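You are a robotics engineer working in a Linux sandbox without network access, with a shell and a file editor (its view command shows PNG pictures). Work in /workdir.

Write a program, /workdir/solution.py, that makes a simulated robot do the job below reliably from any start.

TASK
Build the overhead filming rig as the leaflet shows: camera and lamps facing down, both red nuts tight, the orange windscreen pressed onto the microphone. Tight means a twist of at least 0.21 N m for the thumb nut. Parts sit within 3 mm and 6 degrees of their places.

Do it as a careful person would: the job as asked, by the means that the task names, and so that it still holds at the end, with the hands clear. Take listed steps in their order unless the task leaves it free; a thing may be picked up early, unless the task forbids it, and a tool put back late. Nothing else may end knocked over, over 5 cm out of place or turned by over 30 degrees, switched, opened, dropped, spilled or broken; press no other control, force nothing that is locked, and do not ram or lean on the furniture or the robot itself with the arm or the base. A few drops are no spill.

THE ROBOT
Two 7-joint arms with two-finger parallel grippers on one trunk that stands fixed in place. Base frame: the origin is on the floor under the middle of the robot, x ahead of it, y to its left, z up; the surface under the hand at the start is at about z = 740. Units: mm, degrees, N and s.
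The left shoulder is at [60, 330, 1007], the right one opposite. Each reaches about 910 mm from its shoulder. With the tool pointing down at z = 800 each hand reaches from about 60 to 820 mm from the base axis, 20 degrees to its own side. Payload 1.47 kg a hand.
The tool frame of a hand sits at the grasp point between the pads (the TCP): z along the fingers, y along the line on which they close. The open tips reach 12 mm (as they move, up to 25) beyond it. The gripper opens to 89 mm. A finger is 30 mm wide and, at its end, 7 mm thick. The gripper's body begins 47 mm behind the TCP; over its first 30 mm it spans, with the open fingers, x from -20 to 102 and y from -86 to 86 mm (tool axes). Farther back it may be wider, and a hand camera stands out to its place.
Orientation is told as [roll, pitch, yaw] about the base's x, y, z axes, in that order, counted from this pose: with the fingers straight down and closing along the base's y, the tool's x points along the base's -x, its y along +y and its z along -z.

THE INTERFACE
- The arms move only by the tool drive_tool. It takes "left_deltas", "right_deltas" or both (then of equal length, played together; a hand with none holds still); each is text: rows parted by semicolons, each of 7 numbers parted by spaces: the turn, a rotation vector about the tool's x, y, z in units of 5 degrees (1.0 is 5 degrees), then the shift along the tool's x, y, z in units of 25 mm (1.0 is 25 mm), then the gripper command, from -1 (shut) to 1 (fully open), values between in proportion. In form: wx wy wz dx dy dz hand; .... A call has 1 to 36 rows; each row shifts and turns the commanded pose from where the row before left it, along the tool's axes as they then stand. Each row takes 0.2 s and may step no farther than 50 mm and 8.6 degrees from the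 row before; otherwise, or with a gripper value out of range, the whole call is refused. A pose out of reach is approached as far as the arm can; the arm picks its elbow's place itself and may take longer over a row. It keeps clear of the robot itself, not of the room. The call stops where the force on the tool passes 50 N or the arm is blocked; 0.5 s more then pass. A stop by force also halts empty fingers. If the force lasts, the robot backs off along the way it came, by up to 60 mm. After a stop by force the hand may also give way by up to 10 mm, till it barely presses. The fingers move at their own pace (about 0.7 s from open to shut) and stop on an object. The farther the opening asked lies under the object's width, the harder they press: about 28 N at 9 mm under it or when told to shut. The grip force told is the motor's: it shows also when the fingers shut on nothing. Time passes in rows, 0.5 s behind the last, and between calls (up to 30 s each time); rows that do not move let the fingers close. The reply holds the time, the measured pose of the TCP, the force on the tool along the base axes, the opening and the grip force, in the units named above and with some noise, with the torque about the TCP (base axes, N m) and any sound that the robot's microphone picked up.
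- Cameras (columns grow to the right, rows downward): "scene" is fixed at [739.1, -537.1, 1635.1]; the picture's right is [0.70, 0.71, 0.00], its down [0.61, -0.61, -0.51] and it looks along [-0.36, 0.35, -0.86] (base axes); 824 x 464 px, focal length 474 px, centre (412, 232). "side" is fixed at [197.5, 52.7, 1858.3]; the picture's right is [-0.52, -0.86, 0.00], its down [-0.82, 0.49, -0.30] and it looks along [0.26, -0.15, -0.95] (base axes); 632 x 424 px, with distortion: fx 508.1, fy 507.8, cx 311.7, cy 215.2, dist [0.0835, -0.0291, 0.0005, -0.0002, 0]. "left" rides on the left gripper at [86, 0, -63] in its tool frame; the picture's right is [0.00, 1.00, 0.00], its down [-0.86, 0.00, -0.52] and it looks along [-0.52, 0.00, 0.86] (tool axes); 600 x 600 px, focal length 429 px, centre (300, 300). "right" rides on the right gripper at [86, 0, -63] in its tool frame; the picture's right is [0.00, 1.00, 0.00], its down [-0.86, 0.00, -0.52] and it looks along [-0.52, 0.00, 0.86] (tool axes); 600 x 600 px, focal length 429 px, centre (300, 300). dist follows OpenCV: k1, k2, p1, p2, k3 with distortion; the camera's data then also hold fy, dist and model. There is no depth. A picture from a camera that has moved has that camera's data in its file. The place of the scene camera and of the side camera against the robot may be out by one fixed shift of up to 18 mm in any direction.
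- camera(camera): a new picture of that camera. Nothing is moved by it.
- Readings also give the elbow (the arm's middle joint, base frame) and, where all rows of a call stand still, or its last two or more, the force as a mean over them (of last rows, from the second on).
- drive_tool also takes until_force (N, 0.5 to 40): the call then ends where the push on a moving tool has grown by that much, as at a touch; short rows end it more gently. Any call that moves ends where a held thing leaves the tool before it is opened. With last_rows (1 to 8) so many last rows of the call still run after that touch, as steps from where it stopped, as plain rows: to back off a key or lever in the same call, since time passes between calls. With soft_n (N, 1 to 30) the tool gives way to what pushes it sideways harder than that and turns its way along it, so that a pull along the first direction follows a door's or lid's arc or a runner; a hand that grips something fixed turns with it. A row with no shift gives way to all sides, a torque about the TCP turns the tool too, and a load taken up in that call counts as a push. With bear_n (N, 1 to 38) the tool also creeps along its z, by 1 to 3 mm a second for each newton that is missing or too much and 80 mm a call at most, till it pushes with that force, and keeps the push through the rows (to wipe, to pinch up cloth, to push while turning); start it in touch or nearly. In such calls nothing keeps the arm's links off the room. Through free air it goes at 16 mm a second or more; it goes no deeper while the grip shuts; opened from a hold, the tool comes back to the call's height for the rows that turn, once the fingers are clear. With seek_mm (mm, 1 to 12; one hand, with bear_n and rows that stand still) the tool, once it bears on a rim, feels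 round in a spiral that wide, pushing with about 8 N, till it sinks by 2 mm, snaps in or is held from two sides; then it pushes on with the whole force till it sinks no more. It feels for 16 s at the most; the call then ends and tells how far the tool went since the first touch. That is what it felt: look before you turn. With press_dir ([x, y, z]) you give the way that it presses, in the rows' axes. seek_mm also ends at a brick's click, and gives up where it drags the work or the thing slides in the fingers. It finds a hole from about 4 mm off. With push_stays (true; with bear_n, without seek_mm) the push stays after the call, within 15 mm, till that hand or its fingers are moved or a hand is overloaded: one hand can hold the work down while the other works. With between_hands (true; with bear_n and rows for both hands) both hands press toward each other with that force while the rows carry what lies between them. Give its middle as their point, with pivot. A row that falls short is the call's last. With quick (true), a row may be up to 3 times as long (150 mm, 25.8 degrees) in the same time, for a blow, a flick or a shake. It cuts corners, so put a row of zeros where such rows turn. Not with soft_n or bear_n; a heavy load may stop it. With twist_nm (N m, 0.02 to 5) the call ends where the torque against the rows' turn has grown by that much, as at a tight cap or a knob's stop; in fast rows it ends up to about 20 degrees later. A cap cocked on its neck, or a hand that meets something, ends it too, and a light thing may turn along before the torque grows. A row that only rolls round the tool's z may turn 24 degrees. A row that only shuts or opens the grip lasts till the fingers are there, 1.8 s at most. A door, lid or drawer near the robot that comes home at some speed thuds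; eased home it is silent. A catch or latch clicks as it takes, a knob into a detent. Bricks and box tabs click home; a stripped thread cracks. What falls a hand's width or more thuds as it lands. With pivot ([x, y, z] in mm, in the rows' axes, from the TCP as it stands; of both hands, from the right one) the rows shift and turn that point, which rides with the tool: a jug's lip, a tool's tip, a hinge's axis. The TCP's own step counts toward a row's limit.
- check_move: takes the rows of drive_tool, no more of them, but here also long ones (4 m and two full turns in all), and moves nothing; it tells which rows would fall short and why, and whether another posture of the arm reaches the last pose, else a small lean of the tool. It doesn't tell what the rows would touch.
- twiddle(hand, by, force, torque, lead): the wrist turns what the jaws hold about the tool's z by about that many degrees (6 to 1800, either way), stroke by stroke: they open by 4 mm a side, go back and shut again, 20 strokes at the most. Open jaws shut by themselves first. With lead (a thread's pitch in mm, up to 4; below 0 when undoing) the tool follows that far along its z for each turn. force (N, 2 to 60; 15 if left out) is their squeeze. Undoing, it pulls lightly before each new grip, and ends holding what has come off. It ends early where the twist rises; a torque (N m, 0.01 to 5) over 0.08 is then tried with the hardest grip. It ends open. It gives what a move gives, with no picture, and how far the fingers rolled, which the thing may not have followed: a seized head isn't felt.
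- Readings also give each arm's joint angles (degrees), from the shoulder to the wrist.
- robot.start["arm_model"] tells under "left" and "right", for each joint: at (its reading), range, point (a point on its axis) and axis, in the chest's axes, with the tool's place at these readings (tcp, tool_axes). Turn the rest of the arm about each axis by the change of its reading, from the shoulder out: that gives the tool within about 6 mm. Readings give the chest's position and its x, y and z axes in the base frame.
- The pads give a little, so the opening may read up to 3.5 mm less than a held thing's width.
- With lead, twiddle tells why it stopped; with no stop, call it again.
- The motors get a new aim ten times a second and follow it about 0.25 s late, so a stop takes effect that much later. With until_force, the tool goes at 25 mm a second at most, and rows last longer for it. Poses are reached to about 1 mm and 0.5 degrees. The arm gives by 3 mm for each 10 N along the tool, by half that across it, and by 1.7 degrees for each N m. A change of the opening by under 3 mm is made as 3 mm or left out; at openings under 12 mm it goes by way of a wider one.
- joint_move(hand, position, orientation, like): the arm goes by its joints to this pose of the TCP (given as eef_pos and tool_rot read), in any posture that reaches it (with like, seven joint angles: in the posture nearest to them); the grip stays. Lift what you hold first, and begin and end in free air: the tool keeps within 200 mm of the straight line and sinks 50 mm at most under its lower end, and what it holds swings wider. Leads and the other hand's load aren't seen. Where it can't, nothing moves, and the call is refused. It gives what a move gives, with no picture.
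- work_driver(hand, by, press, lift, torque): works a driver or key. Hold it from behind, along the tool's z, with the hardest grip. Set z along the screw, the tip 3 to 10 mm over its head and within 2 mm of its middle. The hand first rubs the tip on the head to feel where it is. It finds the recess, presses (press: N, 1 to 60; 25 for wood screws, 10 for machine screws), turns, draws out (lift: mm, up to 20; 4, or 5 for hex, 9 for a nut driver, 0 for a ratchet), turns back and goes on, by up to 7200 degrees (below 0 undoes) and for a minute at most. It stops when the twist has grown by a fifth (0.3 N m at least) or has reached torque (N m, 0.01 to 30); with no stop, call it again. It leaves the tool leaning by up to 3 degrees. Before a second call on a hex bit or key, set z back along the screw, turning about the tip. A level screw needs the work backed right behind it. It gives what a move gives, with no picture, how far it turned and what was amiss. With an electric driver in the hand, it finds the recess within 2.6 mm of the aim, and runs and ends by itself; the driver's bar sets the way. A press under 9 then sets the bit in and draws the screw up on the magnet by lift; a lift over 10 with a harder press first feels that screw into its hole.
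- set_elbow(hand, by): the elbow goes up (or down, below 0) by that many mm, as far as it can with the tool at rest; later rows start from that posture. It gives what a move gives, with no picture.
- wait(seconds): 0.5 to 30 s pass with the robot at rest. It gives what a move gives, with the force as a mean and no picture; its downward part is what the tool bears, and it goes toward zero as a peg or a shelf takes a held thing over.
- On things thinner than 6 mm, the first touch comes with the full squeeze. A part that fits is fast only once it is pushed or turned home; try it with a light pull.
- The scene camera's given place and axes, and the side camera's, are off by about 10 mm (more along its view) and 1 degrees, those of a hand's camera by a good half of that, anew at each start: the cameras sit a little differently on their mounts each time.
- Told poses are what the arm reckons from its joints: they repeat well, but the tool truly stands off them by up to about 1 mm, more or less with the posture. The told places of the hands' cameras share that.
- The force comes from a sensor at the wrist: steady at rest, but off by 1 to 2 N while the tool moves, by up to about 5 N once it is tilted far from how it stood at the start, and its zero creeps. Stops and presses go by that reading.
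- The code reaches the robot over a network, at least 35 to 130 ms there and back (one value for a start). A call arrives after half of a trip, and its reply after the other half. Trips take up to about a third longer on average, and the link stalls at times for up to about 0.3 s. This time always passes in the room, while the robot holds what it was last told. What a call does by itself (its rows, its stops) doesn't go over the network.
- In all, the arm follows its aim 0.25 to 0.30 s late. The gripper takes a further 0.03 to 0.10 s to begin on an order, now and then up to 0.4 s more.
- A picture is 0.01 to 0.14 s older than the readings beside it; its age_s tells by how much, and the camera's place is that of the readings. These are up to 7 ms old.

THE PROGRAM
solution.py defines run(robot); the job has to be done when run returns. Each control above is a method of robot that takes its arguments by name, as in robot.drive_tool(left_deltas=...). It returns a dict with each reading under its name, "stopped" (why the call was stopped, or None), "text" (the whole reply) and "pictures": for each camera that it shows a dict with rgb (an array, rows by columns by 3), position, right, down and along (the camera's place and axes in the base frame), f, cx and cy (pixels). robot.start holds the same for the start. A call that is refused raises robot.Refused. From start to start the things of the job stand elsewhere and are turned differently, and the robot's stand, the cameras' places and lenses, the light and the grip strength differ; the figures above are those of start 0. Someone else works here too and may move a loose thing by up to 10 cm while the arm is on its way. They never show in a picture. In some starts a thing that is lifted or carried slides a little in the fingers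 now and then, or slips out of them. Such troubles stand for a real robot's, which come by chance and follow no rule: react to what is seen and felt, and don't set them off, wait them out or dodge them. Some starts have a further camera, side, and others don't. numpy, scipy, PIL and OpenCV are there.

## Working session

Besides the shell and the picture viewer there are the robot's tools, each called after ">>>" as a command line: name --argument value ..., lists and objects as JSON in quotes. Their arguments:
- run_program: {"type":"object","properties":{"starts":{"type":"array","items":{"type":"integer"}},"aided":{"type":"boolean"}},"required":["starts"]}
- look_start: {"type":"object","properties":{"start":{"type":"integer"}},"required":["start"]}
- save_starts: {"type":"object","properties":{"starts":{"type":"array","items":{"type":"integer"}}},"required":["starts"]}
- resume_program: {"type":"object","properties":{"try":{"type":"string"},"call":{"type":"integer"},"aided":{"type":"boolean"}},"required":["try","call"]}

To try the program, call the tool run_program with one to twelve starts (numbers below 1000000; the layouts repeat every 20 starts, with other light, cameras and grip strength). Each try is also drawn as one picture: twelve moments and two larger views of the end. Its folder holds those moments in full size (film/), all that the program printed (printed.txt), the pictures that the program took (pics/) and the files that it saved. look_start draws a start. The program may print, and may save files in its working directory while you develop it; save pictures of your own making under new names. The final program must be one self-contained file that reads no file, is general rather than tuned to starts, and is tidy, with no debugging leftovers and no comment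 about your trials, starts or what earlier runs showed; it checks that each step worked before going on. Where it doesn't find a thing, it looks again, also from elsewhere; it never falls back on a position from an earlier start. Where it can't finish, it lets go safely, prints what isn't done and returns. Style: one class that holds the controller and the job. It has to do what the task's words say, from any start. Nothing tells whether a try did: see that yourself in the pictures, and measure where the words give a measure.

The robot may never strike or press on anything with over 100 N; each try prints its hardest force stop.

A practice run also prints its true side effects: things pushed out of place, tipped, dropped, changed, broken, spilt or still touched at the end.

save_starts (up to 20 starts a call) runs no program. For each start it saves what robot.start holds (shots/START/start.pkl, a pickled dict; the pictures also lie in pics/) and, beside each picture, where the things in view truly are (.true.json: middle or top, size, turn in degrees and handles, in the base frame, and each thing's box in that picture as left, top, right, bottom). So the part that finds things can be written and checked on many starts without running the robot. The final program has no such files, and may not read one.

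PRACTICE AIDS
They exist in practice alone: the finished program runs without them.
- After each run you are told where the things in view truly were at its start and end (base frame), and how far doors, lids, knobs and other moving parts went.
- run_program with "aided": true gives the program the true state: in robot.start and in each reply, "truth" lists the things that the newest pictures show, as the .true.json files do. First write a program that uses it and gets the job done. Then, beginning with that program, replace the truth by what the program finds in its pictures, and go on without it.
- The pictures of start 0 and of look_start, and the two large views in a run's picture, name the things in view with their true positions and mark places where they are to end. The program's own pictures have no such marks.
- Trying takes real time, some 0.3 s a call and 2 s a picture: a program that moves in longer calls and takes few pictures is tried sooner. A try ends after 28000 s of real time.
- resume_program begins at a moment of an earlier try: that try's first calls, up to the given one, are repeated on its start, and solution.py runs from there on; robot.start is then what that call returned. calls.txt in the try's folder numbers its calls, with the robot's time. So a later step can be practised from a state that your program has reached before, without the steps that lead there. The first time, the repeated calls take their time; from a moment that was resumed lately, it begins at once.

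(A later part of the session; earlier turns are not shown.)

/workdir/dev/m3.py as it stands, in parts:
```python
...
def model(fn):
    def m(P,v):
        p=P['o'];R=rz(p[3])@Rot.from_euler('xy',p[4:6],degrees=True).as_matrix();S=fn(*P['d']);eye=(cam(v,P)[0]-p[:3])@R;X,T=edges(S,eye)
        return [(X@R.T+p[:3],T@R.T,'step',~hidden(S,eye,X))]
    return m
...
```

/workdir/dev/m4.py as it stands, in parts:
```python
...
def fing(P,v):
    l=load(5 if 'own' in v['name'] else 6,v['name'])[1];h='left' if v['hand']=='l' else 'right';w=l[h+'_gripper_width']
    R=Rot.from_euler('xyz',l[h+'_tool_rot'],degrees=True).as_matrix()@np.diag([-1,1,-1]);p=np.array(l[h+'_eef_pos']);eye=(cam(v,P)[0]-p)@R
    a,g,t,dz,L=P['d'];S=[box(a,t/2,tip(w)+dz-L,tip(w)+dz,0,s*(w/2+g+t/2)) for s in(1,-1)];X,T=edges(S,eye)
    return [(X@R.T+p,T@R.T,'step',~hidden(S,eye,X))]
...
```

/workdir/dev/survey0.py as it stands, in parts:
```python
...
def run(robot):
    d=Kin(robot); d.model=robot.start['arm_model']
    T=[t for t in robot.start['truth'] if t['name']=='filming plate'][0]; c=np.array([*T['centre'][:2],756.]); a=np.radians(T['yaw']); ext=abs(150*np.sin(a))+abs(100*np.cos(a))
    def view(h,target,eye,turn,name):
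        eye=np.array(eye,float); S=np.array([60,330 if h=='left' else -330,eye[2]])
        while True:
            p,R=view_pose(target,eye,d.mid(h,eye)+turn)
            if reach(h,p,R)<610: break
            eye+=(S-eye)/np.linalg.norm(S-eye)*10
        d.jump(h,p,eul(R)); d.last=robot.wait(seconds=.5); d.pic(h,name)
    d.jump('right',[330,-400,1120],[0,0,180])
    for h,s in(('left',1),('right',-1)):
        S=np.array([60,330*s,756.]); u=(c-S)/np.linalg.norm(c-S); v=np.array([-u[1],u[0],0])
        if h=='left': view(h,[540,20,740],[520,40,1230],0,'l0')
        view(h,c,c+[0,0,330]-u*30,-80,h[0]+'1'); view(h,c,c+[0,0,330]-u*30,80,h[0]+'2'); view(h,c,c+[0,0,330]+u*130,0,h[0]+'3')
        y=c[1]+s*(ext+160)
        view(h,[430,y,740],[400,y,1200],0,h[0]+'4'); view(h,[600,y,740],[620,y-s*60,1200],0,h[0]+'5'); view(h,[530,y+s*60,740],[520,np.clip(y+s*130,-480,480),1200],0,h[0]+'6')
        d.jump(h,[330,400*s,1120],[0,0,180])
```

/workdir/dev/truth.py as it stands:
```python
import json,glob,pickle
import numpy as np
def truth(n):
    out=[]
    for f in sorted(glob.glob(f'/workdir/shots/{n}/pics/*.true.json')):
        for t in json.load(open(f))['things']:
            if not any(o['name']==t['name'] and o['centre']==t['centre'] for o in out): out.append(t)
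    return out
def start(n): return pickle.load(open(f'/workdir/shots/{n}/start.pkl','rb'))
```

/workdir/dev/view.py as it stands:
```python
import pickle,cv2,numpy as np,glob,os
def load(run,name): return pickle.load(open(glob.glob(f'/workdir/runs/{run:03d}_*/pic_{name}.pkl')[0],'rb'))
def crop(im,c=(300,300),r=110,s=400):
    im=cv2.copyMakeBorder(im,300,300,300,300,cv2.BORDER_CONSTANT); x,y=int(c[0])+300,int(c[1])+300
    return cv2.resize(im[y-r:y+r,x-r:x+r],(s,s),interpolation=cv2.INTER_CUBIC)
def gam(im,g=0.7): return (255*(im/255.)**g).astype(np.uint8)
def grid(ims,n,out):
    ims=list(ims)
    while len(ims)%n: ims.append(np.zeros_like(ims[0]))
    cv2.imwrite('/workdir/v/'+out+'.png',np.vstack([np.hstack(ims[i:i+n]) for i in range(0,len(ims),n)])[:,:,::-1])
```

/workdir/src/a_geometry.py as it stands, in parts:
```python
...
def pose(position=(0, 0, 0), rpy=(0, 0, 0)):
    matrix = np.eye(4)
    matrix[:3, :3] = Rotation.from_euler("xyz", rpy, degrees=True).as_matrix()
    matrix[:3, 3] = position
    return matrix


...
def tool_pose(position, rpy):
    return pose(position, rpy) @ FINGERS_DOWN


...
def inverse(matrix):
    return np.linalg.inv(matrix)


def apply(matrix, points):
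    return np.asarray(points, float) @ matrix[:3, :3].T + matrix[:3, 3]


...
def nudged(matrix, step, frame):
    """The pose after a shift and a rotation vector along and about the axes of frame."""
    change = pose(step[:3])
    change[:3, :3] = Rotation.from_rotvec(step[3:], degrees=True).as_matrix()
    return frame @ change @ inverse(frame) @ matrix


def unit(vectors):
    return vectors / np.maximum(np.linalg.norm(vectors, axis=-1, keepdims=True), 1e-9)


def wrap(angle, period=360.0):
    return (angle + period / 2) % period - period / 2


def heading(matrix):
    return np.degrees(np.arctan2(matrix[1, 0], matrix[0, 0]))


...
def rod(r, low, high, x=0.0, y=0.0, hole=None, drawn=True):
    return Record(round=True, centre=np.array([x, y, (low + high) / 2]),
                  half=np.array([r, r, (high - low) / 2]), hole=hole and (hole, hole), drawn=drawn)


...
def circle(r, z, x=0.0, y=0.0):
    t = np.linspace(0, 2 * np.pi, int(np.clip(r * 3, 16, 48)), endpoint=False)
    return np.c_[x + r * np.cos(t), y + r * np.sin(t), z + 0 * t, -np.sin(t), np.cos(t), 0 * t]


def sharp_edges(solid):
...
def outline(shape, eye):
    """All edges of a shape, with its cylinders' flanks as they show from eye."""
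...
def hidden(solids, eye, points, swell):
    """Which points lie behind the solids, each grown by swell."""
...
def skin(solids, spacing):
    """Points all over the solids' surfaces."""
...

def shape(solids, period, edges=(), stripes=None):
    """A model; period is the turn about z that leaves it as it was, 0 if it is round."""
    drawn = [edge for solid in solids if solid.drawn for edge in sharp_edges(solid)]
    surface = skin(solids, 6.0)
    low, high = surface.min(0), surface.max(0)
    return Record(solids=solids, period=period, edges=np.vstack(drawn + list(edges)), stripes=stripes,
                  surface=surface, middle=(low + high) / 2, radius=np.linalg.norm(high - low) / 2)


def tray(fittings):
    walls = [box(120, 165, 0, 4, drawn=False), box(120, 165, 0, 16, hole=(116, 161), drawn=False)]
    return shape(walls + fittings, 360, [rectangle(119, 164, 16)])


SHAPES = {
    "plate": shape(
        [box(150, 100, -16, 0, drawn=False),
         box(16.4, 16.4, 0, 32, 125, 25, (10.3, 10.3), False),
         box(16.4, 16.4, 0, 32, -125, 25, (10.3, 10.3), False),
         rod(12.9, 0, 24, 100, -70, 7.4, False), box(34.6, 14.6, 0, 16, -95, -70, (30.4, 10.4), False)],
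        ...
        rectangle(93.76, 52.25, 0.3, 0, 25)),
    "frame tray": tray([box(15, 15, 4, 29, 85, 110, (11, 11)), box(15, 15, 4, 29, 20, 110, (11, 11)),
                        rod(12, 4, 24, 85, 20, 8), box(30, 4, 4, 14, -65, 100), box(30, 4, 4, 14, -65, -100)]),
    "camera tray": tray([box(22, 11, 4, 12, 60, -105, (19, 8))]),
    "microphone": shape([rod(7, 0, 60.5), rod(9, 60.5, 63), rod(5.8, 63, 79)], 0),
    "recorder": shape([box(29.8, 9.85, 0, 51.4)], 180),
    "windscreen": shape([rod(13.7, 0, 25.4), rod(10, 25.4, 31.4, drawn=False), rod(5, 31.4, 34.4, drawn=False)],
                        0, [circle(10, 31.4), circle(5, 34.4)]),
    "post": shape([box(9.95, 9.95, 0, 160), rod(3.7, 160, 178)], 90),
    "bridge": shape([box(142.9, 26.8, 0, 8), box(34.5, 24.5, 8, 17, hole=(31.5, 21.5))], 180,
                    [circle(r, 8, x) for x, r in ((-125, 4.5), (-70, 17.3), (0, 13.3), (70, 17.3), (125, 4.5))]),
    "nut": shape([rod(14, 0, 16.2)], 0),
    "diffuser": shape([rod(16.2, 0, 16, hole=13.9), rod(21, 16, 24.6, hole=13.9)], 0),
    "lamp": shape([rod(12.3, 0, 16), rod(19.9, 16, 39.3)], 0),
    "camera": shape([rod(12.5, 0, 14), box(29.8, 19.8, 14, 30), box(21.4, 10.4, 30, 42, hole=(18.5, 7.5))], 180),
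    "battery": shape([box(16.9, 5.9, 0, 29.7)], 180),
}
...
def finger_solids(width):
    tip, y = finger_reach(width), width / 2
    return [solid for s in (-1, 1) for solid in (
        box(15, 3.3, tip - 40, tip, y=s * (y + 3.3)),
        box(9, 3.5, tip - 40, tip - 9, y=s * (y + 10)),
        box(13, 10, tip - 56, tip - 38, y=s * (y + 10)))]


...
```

View /workdir/v/out.png

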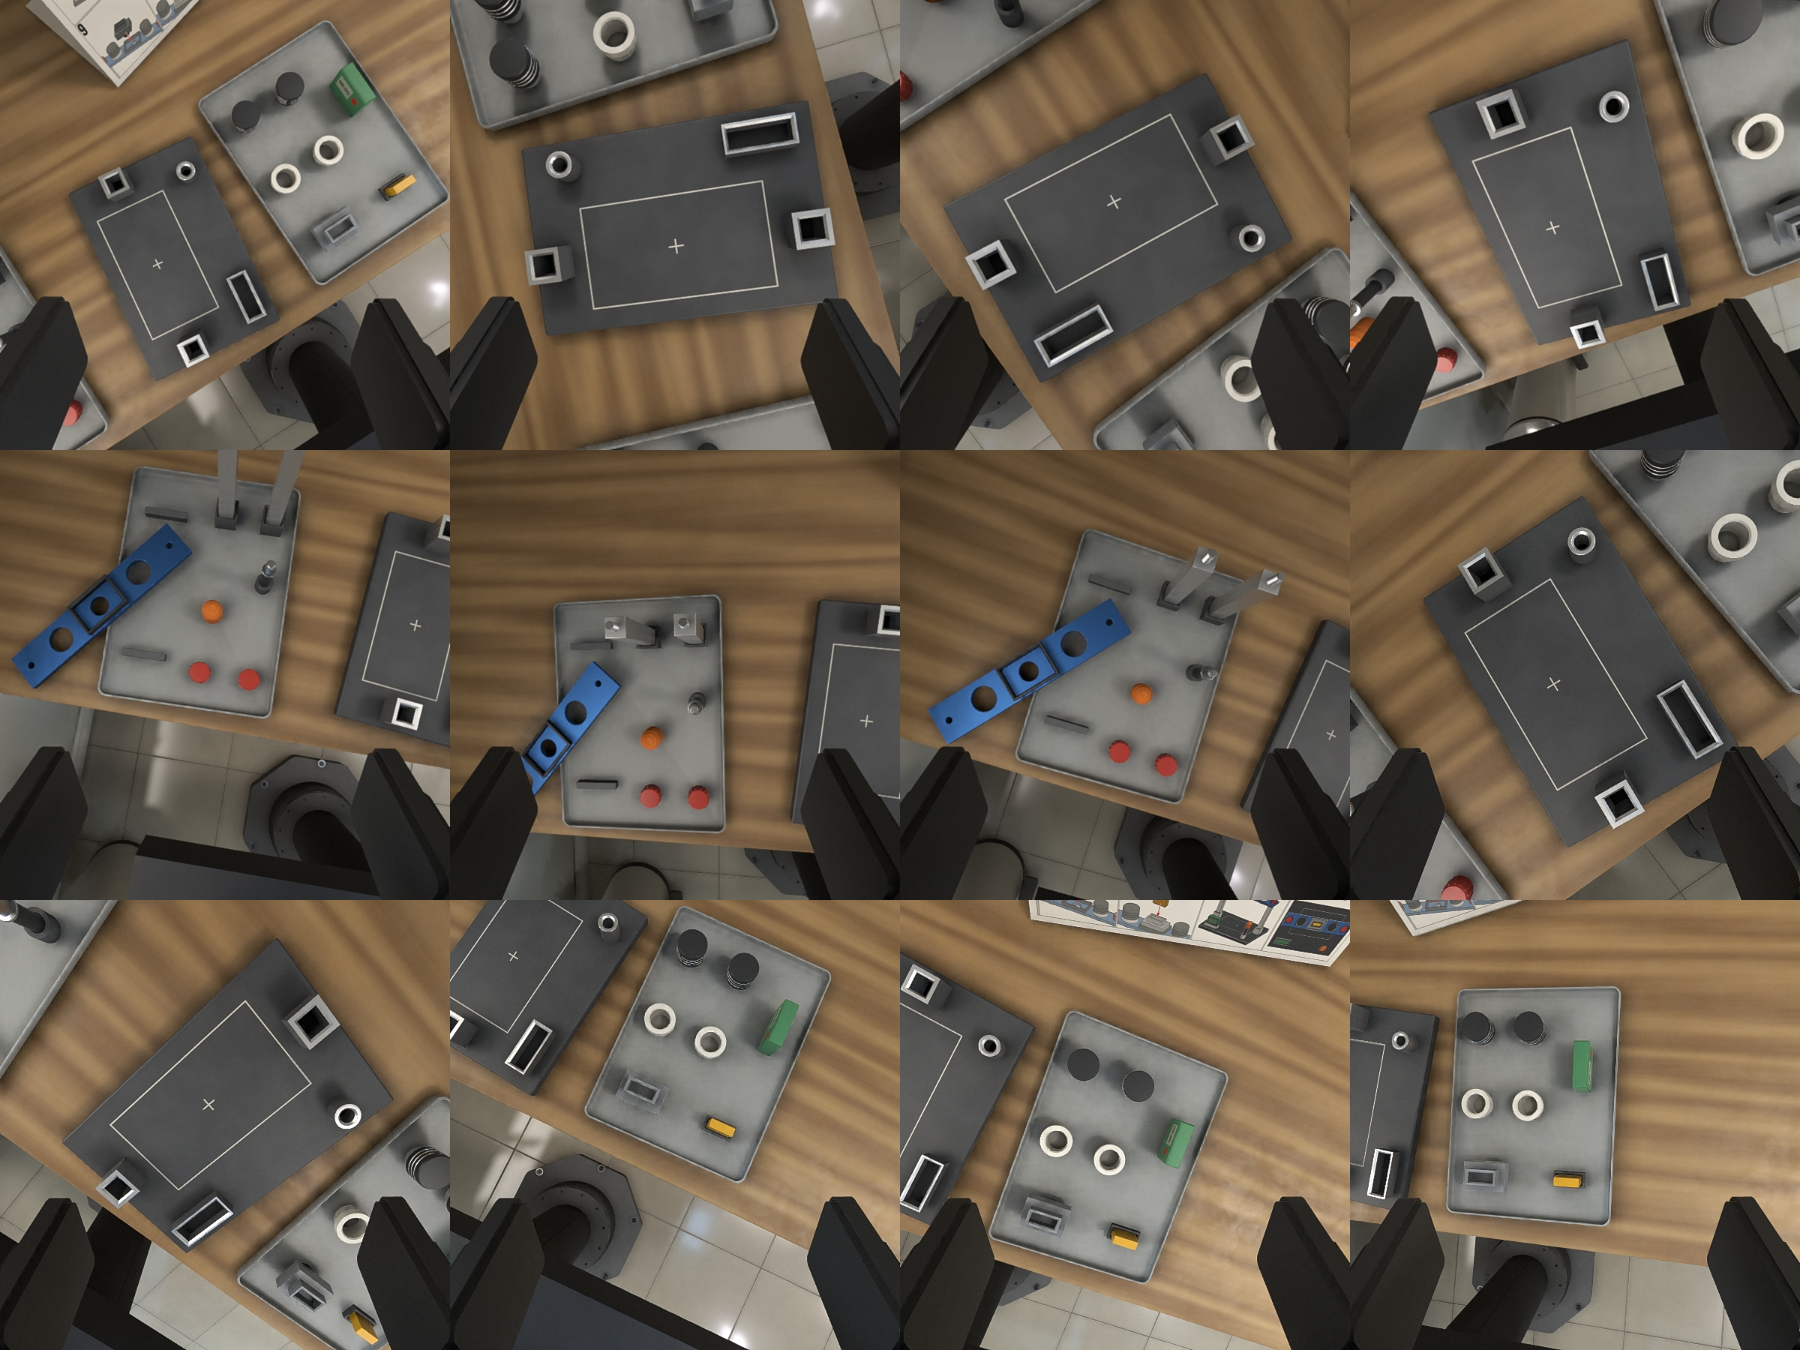

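```bash
cd /workdir; cat > /tmp/a.py <<'E'
import sys; sys.path.insert(0,'dev')
from view import *
import pickle
def ld(s,n): return pickle.load(open(f'runs/010_start{s}/pic_{n}.pkl','rb'))
grid([cv2.resize(ld(s,n)[0]['rgb'],(300,300),interpolation=cv2.INTER_AREA) for n in 'l0 l5 r5'.split() for s in (3,6,8,11,17,18,25)],7,'out')
E
python3 /tmp/a.py; cat dev/measure.py | head -120
```

```text
"""Offline measuring tool: multi-view edge fit with free dimensions."""
import sys; sys.path.insert(0,'/workdir/dev')
from view import *
from scipy.spatial.transform import Rotation as Rot
def rz(a): return Rot.from_euler('z',a,degrees=True).as_matrix()
def mk(run,name,hand):
    p=load(run,name)[0]
    return dict(rgb=p['rgb'],img=cv2.GaussianBlur(p['rgb'].astype(np.float32),(0,0),0.6),p=np.array(p['position']),R=np.array([p['right'],p['down'],p['along']]).T,f=p['f'],hand=hand,name=name)
def cam(v,P):
    c=P[v['hand']]; j=P.get('j'+v['name'],np.zeros(3))
    return v['p']+v['R']@c[:3]+j, v['R']@Rot.from_rotvec(np.radians(c[3:6])).as_matrix(), v['f']+c[6]
def proj(v,P,X):
    p,R,f=cam(v,P); q=(X-p)@R; return q[:,:2]/q[:,2:]*f+299.5
def seg(a,b,n=12):
    a,b=np.array(a,float),np.array(b,float); t=np.linspace(.12,.88,n)[:,None]; return a+(b-a)*t,np.tile((b-a)/np.linalg.norm(b-a),(n,1))
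def rect(x,y,z,a,b,n=12):
    c=[(x-a,y-b,z),(x+a,y-b,z),(x+a,y+b,z),(x-a,y+b,z)]; s=[seg(c[i],c[(i+1)%4],n) for i in range(4)]
    return np.vstack([k[0] for k in s]),np.vstack([k[1] for k in s])
def ring(x,y,z,r,n=48):
    t=np.arange(n)*2*np.pi/n; return np.c_[x+r*np.cos(t),y+r*np.sin(t),np.full(n,z)],np.c_[-np.sin(t),np.cos(t),0*t]
def measure(v,uv,nm,r,kind):
    s=np.arange(-r-3,r+3.01,.5); tg=nm[:,::-1]*[1,-1]
    prof=sum(cv2.remap(v['img'],*(uv[:,None,:]+s[None,:,None]*nm[:,None,:]+k*tg[:,None,:]).astype(np.float32).transpose(2,0,1),cv2.INTER_LINEAR) for k in(-1.5,0,1.5))/3
    if kind=='line': g=prof.mean(2); e=g[:,6:-6]-np.maximum(g[:,:-12],g[:,12:])*0-(g[:,:-12]+g[:,12:])/2
    else:
        d=(prof[:,7:-5]-prof[:,5:-7])
        e=np.linalg.norm(d,axis=2) if kind=='step' else d.mean(2)*(1 if kind=='+' else -1)
    s=s[6:-6]; pk=np.zeros_like(e,bool); pk[:,1:-1]=(e[:,1:-1]>=e[:,:-2])&(e[:,1:-1]>e[:,2:])
    sc=np.where(pk,np.sqrt(np.maximum(e,0))*np.exp(-.5*(s/(r*.8))**2),0); i=np.clip(sc.argmax(1),1,len(s)-2); k=np.arange(len(i))
    a,b,c=e[k,i-1],e[k,i],e[k,i+1]; off=s[i]+.25*(a-c)/np.minimum(a-2*b+c,-1e-6)
    return uv+off[:,None]*nm,(sc.max(1)>0)&(b>(12 if kind=='line' else 4))&(np.abs(off)<=r)
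def fit(views,model,P,free,ranges=(12,6,3,2,2),prior={}):
    idx=[(k,i) for k in free for i in (free[k] if free[k] is not None else range(len(P[k])))]; P={k:np.array(x,float) for k,x in P.items()}
    for r in ranges:
        obs=[]
        for v in views:
            for j,(X,T,kind,*m) in enumerate(model(P,v)):
                uv=proj(v,P,X); t=proj(v,P,X+T*.1)-uv; t/=np.linalg.norm(t,axis=1)[:,None]; nm=t[:,::-1]*[-1,1]
                q,ok=measure(v,uv,nm,r,kind); ok&=((uv>5)&(uv<595)).all(1)&~((uv[:,1]>390)&(np.abs(uv[:,0]-300)>115))
                if m: ok&=m[0]
                obs.append((q,nm,ok))
        def res(P):
            o=iter(obs); out=[]
            for v in views:
                for X,*_ in model(P,v):
                    q,nm,ok=next(o); out.append(((proj(v,P,X)-q)*nm).sum(1)[ok])
            return np.concatenate(out)
        for it in range(3):
            e=res(P); J=[]
            if it==0:
                for k,i in idx:
                    Q={a:b.copy() for a,b in P.items()}; Q[k][i]+=.01; J.append((res(Q)-e)/.01)
                J0=np.array(J).T
            w=1/(1+(e/(r/4))**2); lam=np.array([prior.get(k[0],1e-3) for k,i in idx]); x0=np.array([P[k][i] if k[0] in prior else 0 for k,i in idx])
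            d=np.linalg.solve(J0.T@(J0*w[:,None])+np.diag(lam),-J0.T@(e*w)-lam*x0)
            for (k,i),x in zip(idx,d): P[k][i]+=x
    e=res(P); print('n',len(e),'median |e|',np.round(np.median(np.abs(e)),2),{k:np.round(P[k],2).tolist() for k in free if k[0]!='j'})
    return P
def draw(v,P,model,c=None,r=300,s=600):
    im=gam(v['rgb']); pts=[]
    for X,T,kind,*m in model(P,v): pts.append(proj(v,P,X)[m[0] if m else slice(None)])
    pts=np.vstack(pts); c=np.round((pts.min(0)+pts.max(0))/2) if c is None else np.array(c); r=r or int((pts.max(0)-pts.min(0)).max()*.6)
    im=crop(im,c,r,s).copy()
    for u in (pts-c+r+.5)*s/(2*r)-.5: cv2.circle(im,(int(u[0]*16),int(u[1]*16)),14,(255,0,255),-1,cv2.LINE_AA,4)
    return im
def place(pose,e):
    R=rz(pose[3]); return e[0]@R.T+pose[:3],e[1]@R.T
```

View /workdir/v/out.png

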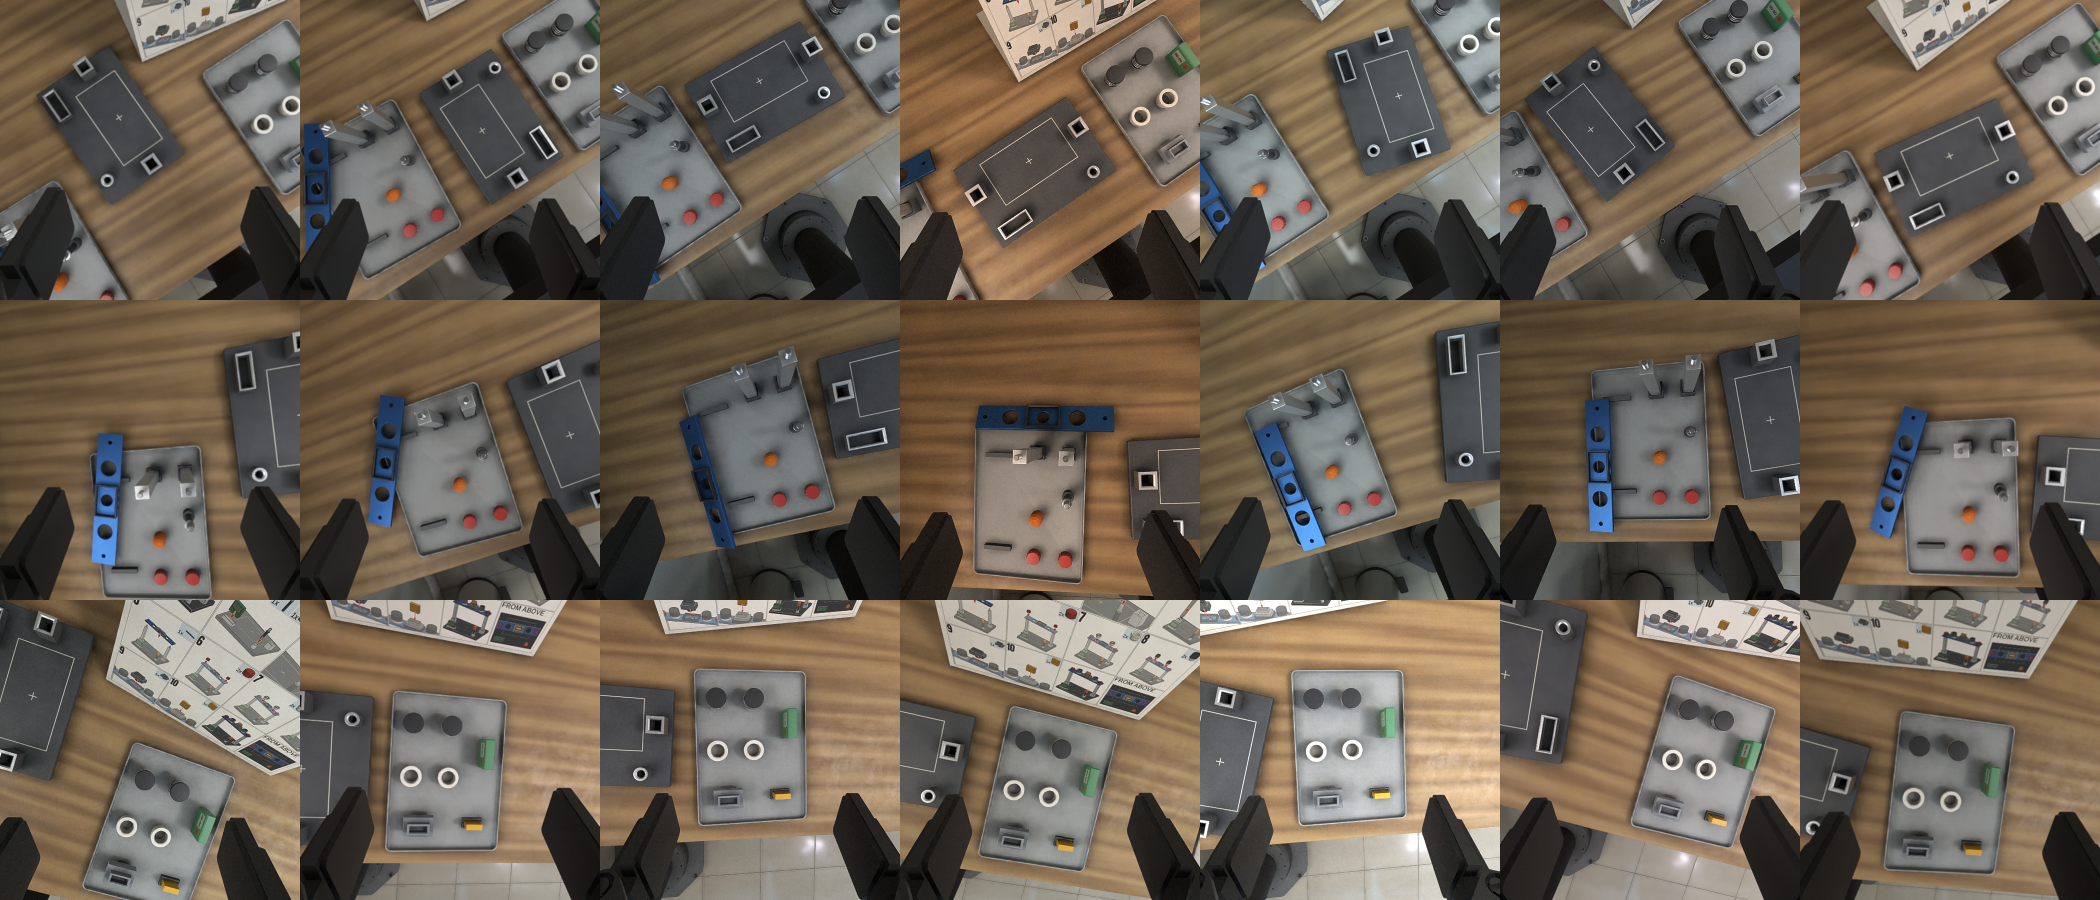

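```bash
cd /workdir; cat > src/b_vision.py <<'E'
# ---------------------------------------------------------------- vision

def project(view, points):
    local = apply(inverse(view.camera), points)
    return local[..., :2] / np.maximum(local[..., 2:], 1.0) * view.focal + view.centre


def lookup(image, pixels):
    rows = pixels.reshape(-1, pixels.shape[-2], 2).astype(np.float32)
    return cv2.remap(image, rows, None, cv2.INTER_LINEAR).reshape(*pixels.shape[:-1], -1)


def normals(view, points, tangents):
    """The pixels of edge points, and the directions across the edge there."""
    pixels = project(view, points)
    return pixels, unit(project(view, points + tangents) - pixels)[..., ::-1] * [-1, 1]


def doubled(directions):
    x, y = directions[..., 0], directions[..., 1]
    return np.stack([x * x - y * y, 2 * x * y], -1)


def edge_field(image):
    """Per pixel, a vector of length 0 to 1 at twice the angle of the colour gradient."""
    slopes = np.stack([cv2.Sobel(image, cv2.CV_32F, *order, scale=0.125) for order in ((1, 0), (0, 1))], -1)
    field = doubled(slopes).mean(2)
    return field / (np.linalg.norm(field, axis=2, keepdims=True) + 9.0)


def in_sight(view, points, scene):
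    """Which points the view shows, with the scene's things and the fingers in the way."""
    clear = (np.abs(project(view, points) - view.centre) < view.centre - 5).all(1)
    blockers = [(thing.shape.solids, thing.pose, -0.3) for thing in scene]
    for solids, place, swell in blockers + [(finger_solids(view.width), view.tool, 1.2)]:
        local = inverse(place)
        clear[clear] = ~hidden(solids, apply(local, view.camera[:3, 3]), apply(local, points[clear]), swell)
    return clear


def seen_edges(view, thing, scene):
    """The thing's visible edges in its own frame; a last column marks printed stripes."""
    edges = outline(thing.shape, apply(inverse(thing.pose), view.camera[:3, 3]))
    edges = np.c_[edges, np.zeros(len(edges))]
    if thing.shape.stripes is not None:
        edges = np.vstack([edges, np.c_[thing.shape.stripes, np.ones(len(thing.shape.stripes))]])
    return edges[in_sight(view, apply(thing.pose, edges[:, :3]), scene + [thing])]


def edge_offsets(view, pixels, across, stripe, reach):
    """How far across each pixel the nearest edge lies, and how strong it is."""
    ticks = np.arange(-np.ceil(reach) - 3.5, np.ceil(reach) + 3.6, 0.5)
    samples = pixels[:, None] + ticks[:, None] * across[:, None]
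    along = across[:, None, ::-1] * [1, -1]
    profile = np.mean([lookup(view.image, samples + k * along) for k in (-1.5, 0, 1.5)], 0)
    step = np.linalg.norm(profile[:, 7:-5] - profile[:, 5:-7], axis=2) / np.sqrt(3)
    ridge = (profile[:, 6:-6] - (profile[:, :-12] + profile[:, 12:]) / 2).mean(2)
    response, ticks = np.maximum(np.where(stripe[:, None], ridge, step), 0), ticks[7:-7]
    before, here, after = response[:, :-2], response[:, 1:-1], response[:, 2:]
    merit = ((here >= before) & (here > after)) * np.sqrt(here) * np.exp(-(ticks / reach) ** 2)
    best = np.arange(len(pixels)), merit.argmax(1)
    bend = np.minimum(before[best] - 2 * here[best] + after[best], -1e-6)
    return ticks[best[1]] + 0.25 * (before[best] - after[best]) / bend, here[best] * (merit.max(1) > 0)


def measure(view, thing, edges, reach):
    points = apply(thing.pose, edges[:, :3])
    pixels, across = normals(view, points, edges[:, 3:6] @ thing.pose[:3, :3].T)
    offsets, strength = edge_offsets(view, pixels, across, edges[:, 6] > 0, reach)
    return points, across, np.where(strength > 0, offsets, 0), strength ** 2 / (strength ** 2 + 9.0)


def refine(thing, views, scene, spread, frame, reaches=(3, 2, 1.5, 1.5)):
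    """Fits the thing's pose to the edges; spread is how far it may be off along and about frame's axes."""
    start, total, axes = thing.pose, np.zeros(6), frame[:3, :3]
    stiffness = np.diag(1 / np.maximum(spread, 1e-3) ** 2)
    visible = [(view, seen_edges(view, thing, scene)) for view in views]
    for reach in reaches:
        matrix, vector = stiffness.copy(), -stiffness @ total
        for view, edges in visible:
            if len(edges):
                points, across, offsets, weight = measure(view, thing, edges, reach)
                pixels = project(view, points)
                slope = np.stack([((project(view, points + a) - pixels) * across).sum(1) for a in axes.T], 1)
                rows = np.c_[slope, np.radians(np.cross(apply(inverse(frame), points), slope))]
                weight = weight * (1 + 8 * edges[:, 6]) / (1 + (3 * offsets / reach) ** 2) / 4
                matrix += rows.T @ (rows * weight[:, None])
                vector += rows.T @ (offsets * weight)
        total += np.linalg.solve(matrix, vector)
        thing.pose = nudged(start, total, frame)


def settle(thing, views, scene, spread, frame):
    """Brings a rough pose near enough for refine, by sampling poses on ever sharper edge fields."""
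    random = np.random.default_rng(0)
    start, mean, scatter = thing.pose, np.zeros(6), np.diag(np.square(spread))
    for blur in (5, 5, 3, 3, 3, 1.5, 1.5, 1.5):
        steps = random.multivariate_normal(mean, scatter, 240)
        turns = Rotation.from_rotvec(steps[:, 3:], degrees=True).as_matrix().transpose(0, 2, 1)
        merit = -0.002 * ((steps / np.maximum(spread, 1e-3)) ** 2).sum(1)
        local = inverse(frame) @ start
        for view in views:
            edges = seen_edges(view, thing, scene)
            edges = edges[::len(edges) // 150 + 1]
            if len(edges) > 5:
                points = apply(frame, apply(local, edges[:, :3]) @ turns + steps[:, None, :3])
                tangents = edges[:, 3:6] @ local[:3, :3].T @ turns @ frame[:3, :3].T
                pixels, across = normals(view, points, tangents)
                field = cv2.GaussianBlur(view.field, (0, 0), blur)
                merit += (lookup(field, pixels) * doubled(across)).sum(2).mean(1) / len(views)
        elite = steps[np.argsort(-merit)[:24]]
        mean, scatter = elite.mean(0), 0.85 * np.cov(elite.T) + 0.15 * scatter
        thing.pose = nudged(start, mean, frame)


def support(thing, views, scene):
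    """The share of the thing's visible edges that the pictures confirm."""
    confirmed, count = 0.0, 10
    for view in views:
        edges = seen_edges(view, thing, scene)
        if len(edges):
            points, across, offsets, weight = measure(view, thing, edges, 2.0)
            aligned = (unit(lookup(view.field, project(view, points) + offsets[:, None] * across))
                       * doubled(across)).sum(1) > 0.7
            confirmed += (weight * (np.abs(offsets) < 1.2) * (aligned | (edges[:, 6] > 0))).sum()
            count += len(edges)
    return confirmed / count


def candidates(model, views, height, centre, radius, count):
    """Upright poses, the base at height, whose plan outline best matches the pictures."""
    scale = 2.0
    ticks = np.arange(-radius - 200, radius + 200, scale)
    plane = np.stack(np.meshgrid(ticks + centre[0], ticks + centre[1], [height + model.plan[0, 2]]), -1)[:, :, 0]
    field = np.mean([edge_field(lookup(view.image, project(view, plane))) for view in views], 0)
    field = cv2.GaussianBlur(field, (0, 0), 1.0)
    size = int(model.radius / scale) + 2
    turns = np.arange(0, model.period or 1, min(12, 300 / model.radius))
    scores = []
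    for turn in turns:
        spin = pose(rpy=(0, 0, turn))[:2, :2]
        cells = np.round(model.plan[:, :2] @ spin.T / scale).astype(int) + size
        template = np.zeros((2 * size + 1, 2 * size + 1, 2), np.float32)
        template[cells[:, 1], cells[:, 0]] = -doubled(model.plan[:, 3:5] @ spin.T)
        scores.append(cv2.matchTemplate(field, template, cv2.TM_CCORR))
    plane, best, which = plane[size:-size, size:-size], np.max(scores, 0), np.argmax(scores, 0)
    best[np.abs(plane[..., :2] - centre[:2]).max(2) > radius] = -np.inf
    poses = []
    for _ in range(count):
        peak = np.unravel_index(best.argmax(), best.shape)
        poses.append(pose((*plane[peak][:2], height), (0, 0, turns[which[peak]])))
        best[np.linalg.norm(plane - plane[peak], axis=2) < 12] = -np.inf
    return poses
E
cat > dev/vis.py <<'E'
import sys,pickle,glob,time
sys.path.insert(0,'/workdir/dev')
from view import crop,gam,grid
from truth import truth
for _f in ('a_geometry','b_vision'): exec(open(f'/workdir/src/{_f}.py').read())
np.set_printoptions(precision=2,suppress=True,linewidth=170)
NAMES={'plate':'filming plate','frame tray':'frame tray','camera tray':'camera tray','microphone':'microphone','recorder':'sound recorder','windscreen':'microphone windscreen','post':'square post','bridge':'camera bridge','nut':'thumb nut','diffuser':'lamp diffuser','lamp':'puck lamp','camera':'video camera','battery':'camera battery'}
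def mkview(p,l,hand,mount=np.eye(4)):
    told=np.eye(4); told[:3,:3]=Rotation.from_matrix(np.array([p['right'],p['down'],p['along']]).T).as_matrix(); told[:3,3]=p['position']
    img=cv2.GaussianBlur(p['rgb'].astype(np.float32),(0,0),0.7)
    return Record(rgb=p['rgb'],image=img,field=edge_field(img),told=told,camera=told@mount,focal=p['f'],centre=np.array([p['cx'],p['cy']])-.5,tool=tool_pose(l[hand+'_eef_pos'],l[hand+'_tool_rot']),width=l[hand+'_gripper_width'],hand=hand)
def ld(s,n,mount=np.eye(4)):
    p,l,t=pickle.load(open(f'/workdir/runs/010_start{s}/pic_{n}.pkl','rb')); return mkview(p,l,'left' if n[0]=='l' else 'right',mount)
def mkthing(kind,P): return Record(kind=kind,shape=SHAPES[kind],pose=P)
def overlay(v,things,scene=None,c=None,r=300,s=600):
    pts=np.vstack([project(v,apply(t.pose,seen_edges(v,t,scene or [])[:,:3])) for t in things])
    if c is None: c=np.round((pts.min(0)+pts.max(0))/2) if not r else (300,300)
    c=np.array(c); r=r or int(min(300,max(25,(pts.max(0)-pts.min(0)).max()*.65)))
    im=crop(gam(v.rgb),c,r,s).copy()
    for u in (pts-c+r+.5)*s/(2*r)-.5: cv2.circle(im,(int(u[0]*16),int(u[1]*16)),12,(255,0,255),-1,cv2.LINE_AA,4)
    return im
E
python3 - <<'E'
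import re
s=open('/workdir/src/a_geometry.py').read()
s=s.replace('''def shape(solids, period, edges=(), stripes=None):
    """A model; period is the turn about z that leaves it as it was, 0 if it is round."""
    drawn = [edge for solid in solids if solid.drawn for edge in sharp_edges(solid)]
    surface = skin(solids, 6.0)
    low, high = surface.min(0), surface.max(0)
    return Record(solids=solids, period=period, edges=np.vstack(drawn + list(edges)), stripes=stripes,
                  surface=surface, middle=(low + high) / 2, radius=np.linalg.norm(high - low) / 2)
''','''def shape(solids, period, level, edges=(), stripes=None):
    """A model. A turn by period leaves it as it was (0: any); it is searched for by its edges at level."""
    edges = np.vstack([edge for solid in solids if solid.drawn for edge in sharp_edges(solid)] + list(edges))
    surface = skin(solids, 6.0)
    low, high = surface.min(0), surface.max(0)
    return Record(solids=solids, period=period, edges=edges, stripes=stripes, surface=surface,
                  plan=edges[np.abs(edges[:, 2] - level) < 0.01] if stripes is None else stripes,
                  middle=(low + high) / 2, radius=np.linalg.norm(high - low) / 2)
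''')
s=s.replace("shape(walls + fittings, 360, [","shape(walls + fittings, 360, 16, [").replace("        360,\n","        360, 0,\n")
s=s.replace("rod(5.8, 63, 79)], 0)","rod(5.8, 63, 79)], 0, 63)").replace("51.4)], 180)","51.4)], 180, 51.4)").replace("0, [circle(10, 31.4)","0, 25.4, [circle(10, 31.4)")
s=s.replace("178)], 90)","178)], 90, 160)").replace("21.5))], 180,","21.5))], 180, 8,").replace("16.2)], 0)","16.2)], 0, 16.2)").replace("24.6, hole=13.9)], 0)","24.6, hole=13.9)], 0, 24.6)").replace("39.3)], 0)","39.3)], 0, 39.3)").replace("7.5))], 180)","7.5))], 180, 42)").replace("29.7)], 180)","29.7)], 180, 29.7)")
open('/workdir/src/a_geometry.py','w').write(s)
E
cat > /tmp/a.py <<'E'
exec(open('/workdir/dev/vis.py').read())
from scipy.optimize import least_squares
out={}
for s in (1,3,6,8,11,17,18,25):
    T=[t for t in truth(s) if t['name']=='filming plate'][0]
    for h in 'lr':
        sights=[]; vs=[]
        for n in ([0] if h=='l' else [])+[1,2,3]:
            t0=time.time(); v=ld(s,f'{h}{n}'); best=[]
            for P in candidates(SHAPES['plate'],[v],756,np.array([550,0,0]),220,1):
                for flip in (0,180):
                    th=mkthing('plate',P@pose((0,25,0))@pose(rpy=(0,0,flip))@pose((0,-25,0)))
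                    refine(th,[v],[],[8,8,10,1,1,3],th.pose,(10,7,5,3,2,1.5)); best.append((support(th,[v],[]),th))
            best.sort(key=lambda b:-b[0]); th=best[0][1]
            #print(s,h,n,[round(b[0],2) for b in best],th.pose[:3,3],round(heading(th.pose),1),round(time.time()-t0,1))
            sights.append((v,th.pose)); vs.append(round(best[0][0]-best[1][0],2))
        corners=SHAPES['plate'].stripes[::14,:3]
        def res(x,usef):
            M=pose(x[:3],x[3:6]); P=sights[0][1].copy(); P=pose(x[6:9],x[9:12]); r=[]
            for v,Q in sights:
                w=Record(**{**vars(v),'camera':v.told@M,'focal':v.focal+usef*x[12]})
                r.append((project(w,apply(P,corners))-project(v,apply(Q,corners))).ravel()/.5)
            return np.r_[np.concatenate(r),x[:3]/8,x[3:6]/.7,(x[8]-756)/1,x[9:11]/.1,x[12]/10]
        for usef in (0,1):
            x=least_squares(res,np.r_[np.zeros(6),sights[0][1][:3,3],0,0,heading(sights[0][1]),0],args=(usef,))
            print(s,h,'mount',x.x[:6],'plate',x.x[6:9]-[*T['centre'][:2],756],x.x[9:11],round(wrap(x.x[11]-T['yaw']),2),'df',round(x.x[12],1),'rms',round(np.sqrt(np.mean(x.fun[:-10]**2))/2,2),(vs,v.focal,(inverse(v.tool)@v.told)[:3,3]) if not usef else '')
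            if not usef: out[s,h]=(pose(x.x[:3],x.x[3:6]),pose(x.x[6:9],x.x[9:12]))
pickle.dump(out,open('/workdir/dev/mounts.pkl','wb'))
E
time python3 /tmp/a.py
```

```text
1 l mount [ 2.39 -1.19  7.36 -0.53 -0.19 -0.25] plate [-0.31 -0.51 -2.46] [-0.    0.04] -0.37 df 0.0 rms 0.2 ([np.float64(0.33), np.float64(0.27), np.float64(0.32), np.float64(0.33)], 429.4, array([ 85.91,   0.44, -62.68]))
1 l mount [ 2.3  -1.1   7.9  -0.52 -0.17 -0.26] plate [-0.3  -0.52 -2.45] [-0.    0.04] -0.36 df -0.7 rms 0.2 
1 r mount [-0.38  1.1   5.45 -0.46  0.17 -0.05] plate [-0.52  0.47  0.2 ] [0. 0.] 0.06 df 0.0 rms 0.04 ([np.float64(0.32), np.float64(0.33), np.float64(0.31)], 429.4, array([ 86.94,  -0.44, -63.05]))
1 r mount [-0.32  1.01  3.85 -0.47  0.16 -0.07] plate [-0.52  0.47  0.17] [0. 0.] 0.08 df 2.1 rms 0.05 
3 l mount [-1.6   5.21 -1.29 -0.07 -0.73  0.28] plate [ 0.49 -1.8   0.67] [0.01 0.03] 0.31 df 0.0 rms 0.15 ([np.float64(0.31), np.float64(0.32), np.float64(0.31), np.float64(0.32)], 429.4, array([ 85.85,   0.6 , -62.7 ]))
3 l mount [-1.77  5.1  -0.17 -0.09 -0.7   0.27] plate [ 0.49 -1.79  0.72] [0.01 0.03] 0.32 df -1.5 rms 0.15 
3 r mount [ 9.93 -6.46  6.17  0.45  0.38 -0.06] plate [ 0.58  0.02 -0.26] [ 0.01 -0.  ] 0.18 df 0.0 rms 0.04 ([np.float64(0.32), np.float64(0.24), np.float64(0.32)], 429.4, array([ 86.84,  -0.68, -63.32]))
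3 r mount [ 9.93 -6.61  4.04  0.43  0.38 -0.06] plate [ 0.57  0.02 -0.33] [0.01 0.  ] 0.19 df 2.9 rms 0.04 
6 l mount [ 0.48  0.1  -5.81  0.56  0.02  0.11] plate [-0.01  0.18 -0.31] [-0.    0.01] -0.39 df 0.0 rms 0.07 ([np.float64(0.32), np.float64(0.29), np.float64(0.3), np.float64(0.3)], 429.4, array([ 85.86,  -0.8 , -62.78]))
6 l mount [ 0.68  0.04 -4.6   0.55 -0.01  0.13] plate [-0.01  0.18 -0.27] [-0.    0.01] -0.4 df -1.5 rms 0.07 
6 r mount [-4.99  5.84 -0.6   0.75  0.33  0.07] plate [ 0.82 -0.23  0.86] [ 0.01 -0.  ] -0.76 df 0.0 rms 0.16 ([np.float64(0.31), np.float64(0.32), np.float64(0.31)], 429.4, array([ 86.  ,   0.87, -63.51]))
6 r mount [-4.92  5.73 -2.81  0.72  0.32  0.04] plate [ 0.82 -0.23  0.8 ] [ 0.01 -0.  ] -0.72 df 2.9 rms 0.16 
8 l mount [-3.09  2.62  8.09 -0.14  0.22  0.13] plate [-0.24  0.04 -0.44] [-0.01 -0.  ] 0.17 df 0.0 rms 0.12 ([np.float64(0.3), np.float64(0.31), np.float64(0.31), np.float64(0.31)], 429.4, array([ 85.64,  -0.33, -62.87]))
8 l mount [-3.1   2.66  7.95 -0.14  0.22  0.13] plate [-0.24  0.04 -0.45] [-0.01 -0.  ] 0.17 df 0.2 rms 0.12 
8 r mount [ -3.92   0.84 -11.63   0.16   0.03   0.1 ] plate [-0.18 -0.27  0.72] [-0.01  0.01] 0.21 df 0.0 rms 0.05 ([np.float64(0.31), np.float64(0.31), np.float64(0.31)], 429.4, array([ 86.79,   0.58, -63.41]))
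8 r mount [-3.74  0.97 -7.16  0.18  0.    0.05] plate [-0.17 -0.26  0.78] [-0.01  0.01] 0.26 df -5.6 rms 0.06 
11 l mount [-0.18 -1.41  2.87  1.02  0.52  0.28] plate [-1.4  -0.41 -0.01] [-0.   -0.01] 0.16 df 0.0 rms 0.12 ([np.float64(0.31), np.float64(0.31), np.float64(0.31), np.float64(0.3)], 429.4, array([ 85.98,  -0.55, -62.57]))
11 l mount [-0.22 -1.39  3.44  1.02  0.53  0.28] plate [-1.4  -0.41  0.  ] [-0.   -0.01] 0.16 df -0.7 rms 0.12 
11 r mount [ 0.56  0.88 -9.03  0.15  0.02  0.1 ] plate [ 0.3  -0.53 -0.3 ] [-0.01  0.  ] 0.46 df 0.0 rms 0.06 ([np.float64(0.31), np.float64(0.3), np.float64(0.31)], 429.4, array([ 86.11,   1.02, -63.46]))
11 r mount [ 0.71  1.03 -5.54  0.17 -0.01  0.06] plate [ 0.31 -0.53 -0.23] [-0.01  0.01] 0.51 df -4.4 rms 0.06 
17 l mount [-0.75 -0.61 -2.44 -0.35 -0.33 -0.49] plate [-0.22 -0.08 -0.34] [-0.    0.01] -0.04 df 0.0 rms 0.11 ([np.float64(0.31), np.float64(0.32), np.float64(0.32), np.float64(0.31)], 429.4, array([ 86.42,   0.3 , -62.86]))
17 l mount [-0.72 -0.66 -2.23 -0.36 -0.33 -0.49] plate [-0.22 -0.08 -0.33] [-0.    0.01] -0.04 df -0.3 rms 0.11 
17 r mount [-140.24  220.94   32.27    9.27   43.46  -50.07] plate [23.56 60.31 94.87] [ -1.61 -22.25] 29.8 df 0.0 rms 40.6 ([np.float64(0.15), np.float64(0.02), np.float64(0.12)], 429.4, array([ 83.13,  -0.5 , -58.03]))
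17 r mount [-244.4   407.89 -115.15    8.47   48.75  -50.88] plate [20.62 61.07 93.16] [ -1.28 -22.78] 30.4 df 371.7 rms 39.54 
18 l mount [ 7.19 -4.46 -7.29  0.15  0.29  0.15] plate [ 0.24  0.5  -0.44] [0.01 0.01] -0.24 df 0.0 rms 0.05 ([np.float64(0.28), np.float64(0.25), np.float64(0.32), np.float64(0.31)], 429.4, array([ 86.53,   0.36, -62.61]))
18 l mount [ 6.89 -4.52 -6.1   0.14  0.34  0.15] plate [ 0.24  0.49 -0.37] [0.01 0.01] -0.24 df -1.6 rms 0.06 
18 r mount [-1.24  1.99  5.65 -0.19  0.32 -0.09] plate [-0.51  0.75 -0.08] [0.01 0.  ] 0.63 df 0.0 rms 0.07 ([np.float64(0.32), np.float64(0.31), np.float64(0.29)], 429.4, array([ 85.9 ,  -0.29, -63.06]))
18 r mount [-1.23  1.92  4.16 -0.2   0.31 -0.1 ] plate [-0.51  0.75 -0.14] [0.01 0.  ] 0.64 df 2.0 rms 0.07 
25 l mount [ 2.28  0.01  3.39  0.09  0.22 -0.55] plate [ 0.47 -0.36 -0.05] [0.   0.02] -0.31 df 0.0 rms 0.07 ([np.float64(0.33), np.float64(0.32), np.float64(0.31), np.float64(0.3)], 429.4, array([ 86.46,   0.34, -62.52]))
25 l mount [ 2.28  0.03  3.86  0.09  0.22 -0.55] plate [ 0.46 -0.36 -0.04] [0.   0.02] -0.31 df -0.6 rms 0.06 
25 r mount [-0.86 -2.81  8.93 -0.09  0.03 -0.37] plate [ 0.16  0.22 -0.33] [0.02 0.01] 0.28 df 0.0 rms 0.32 ([np.float64(0.33), np.float64(0.32), np.float64(0.31)], 429.4, array([ 85.93,  -0.43, -63.08]))
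25 r mount [-1.12 -3.14  3.4  -0.14  0.08 -0.28] plate [ 0.16  0.21 -0.44] [0.02 0.  ] 0.18 df 7.5 rms 0.31 
real	1m47.975s
user	1m44.924s
sys	0m3.058s
```

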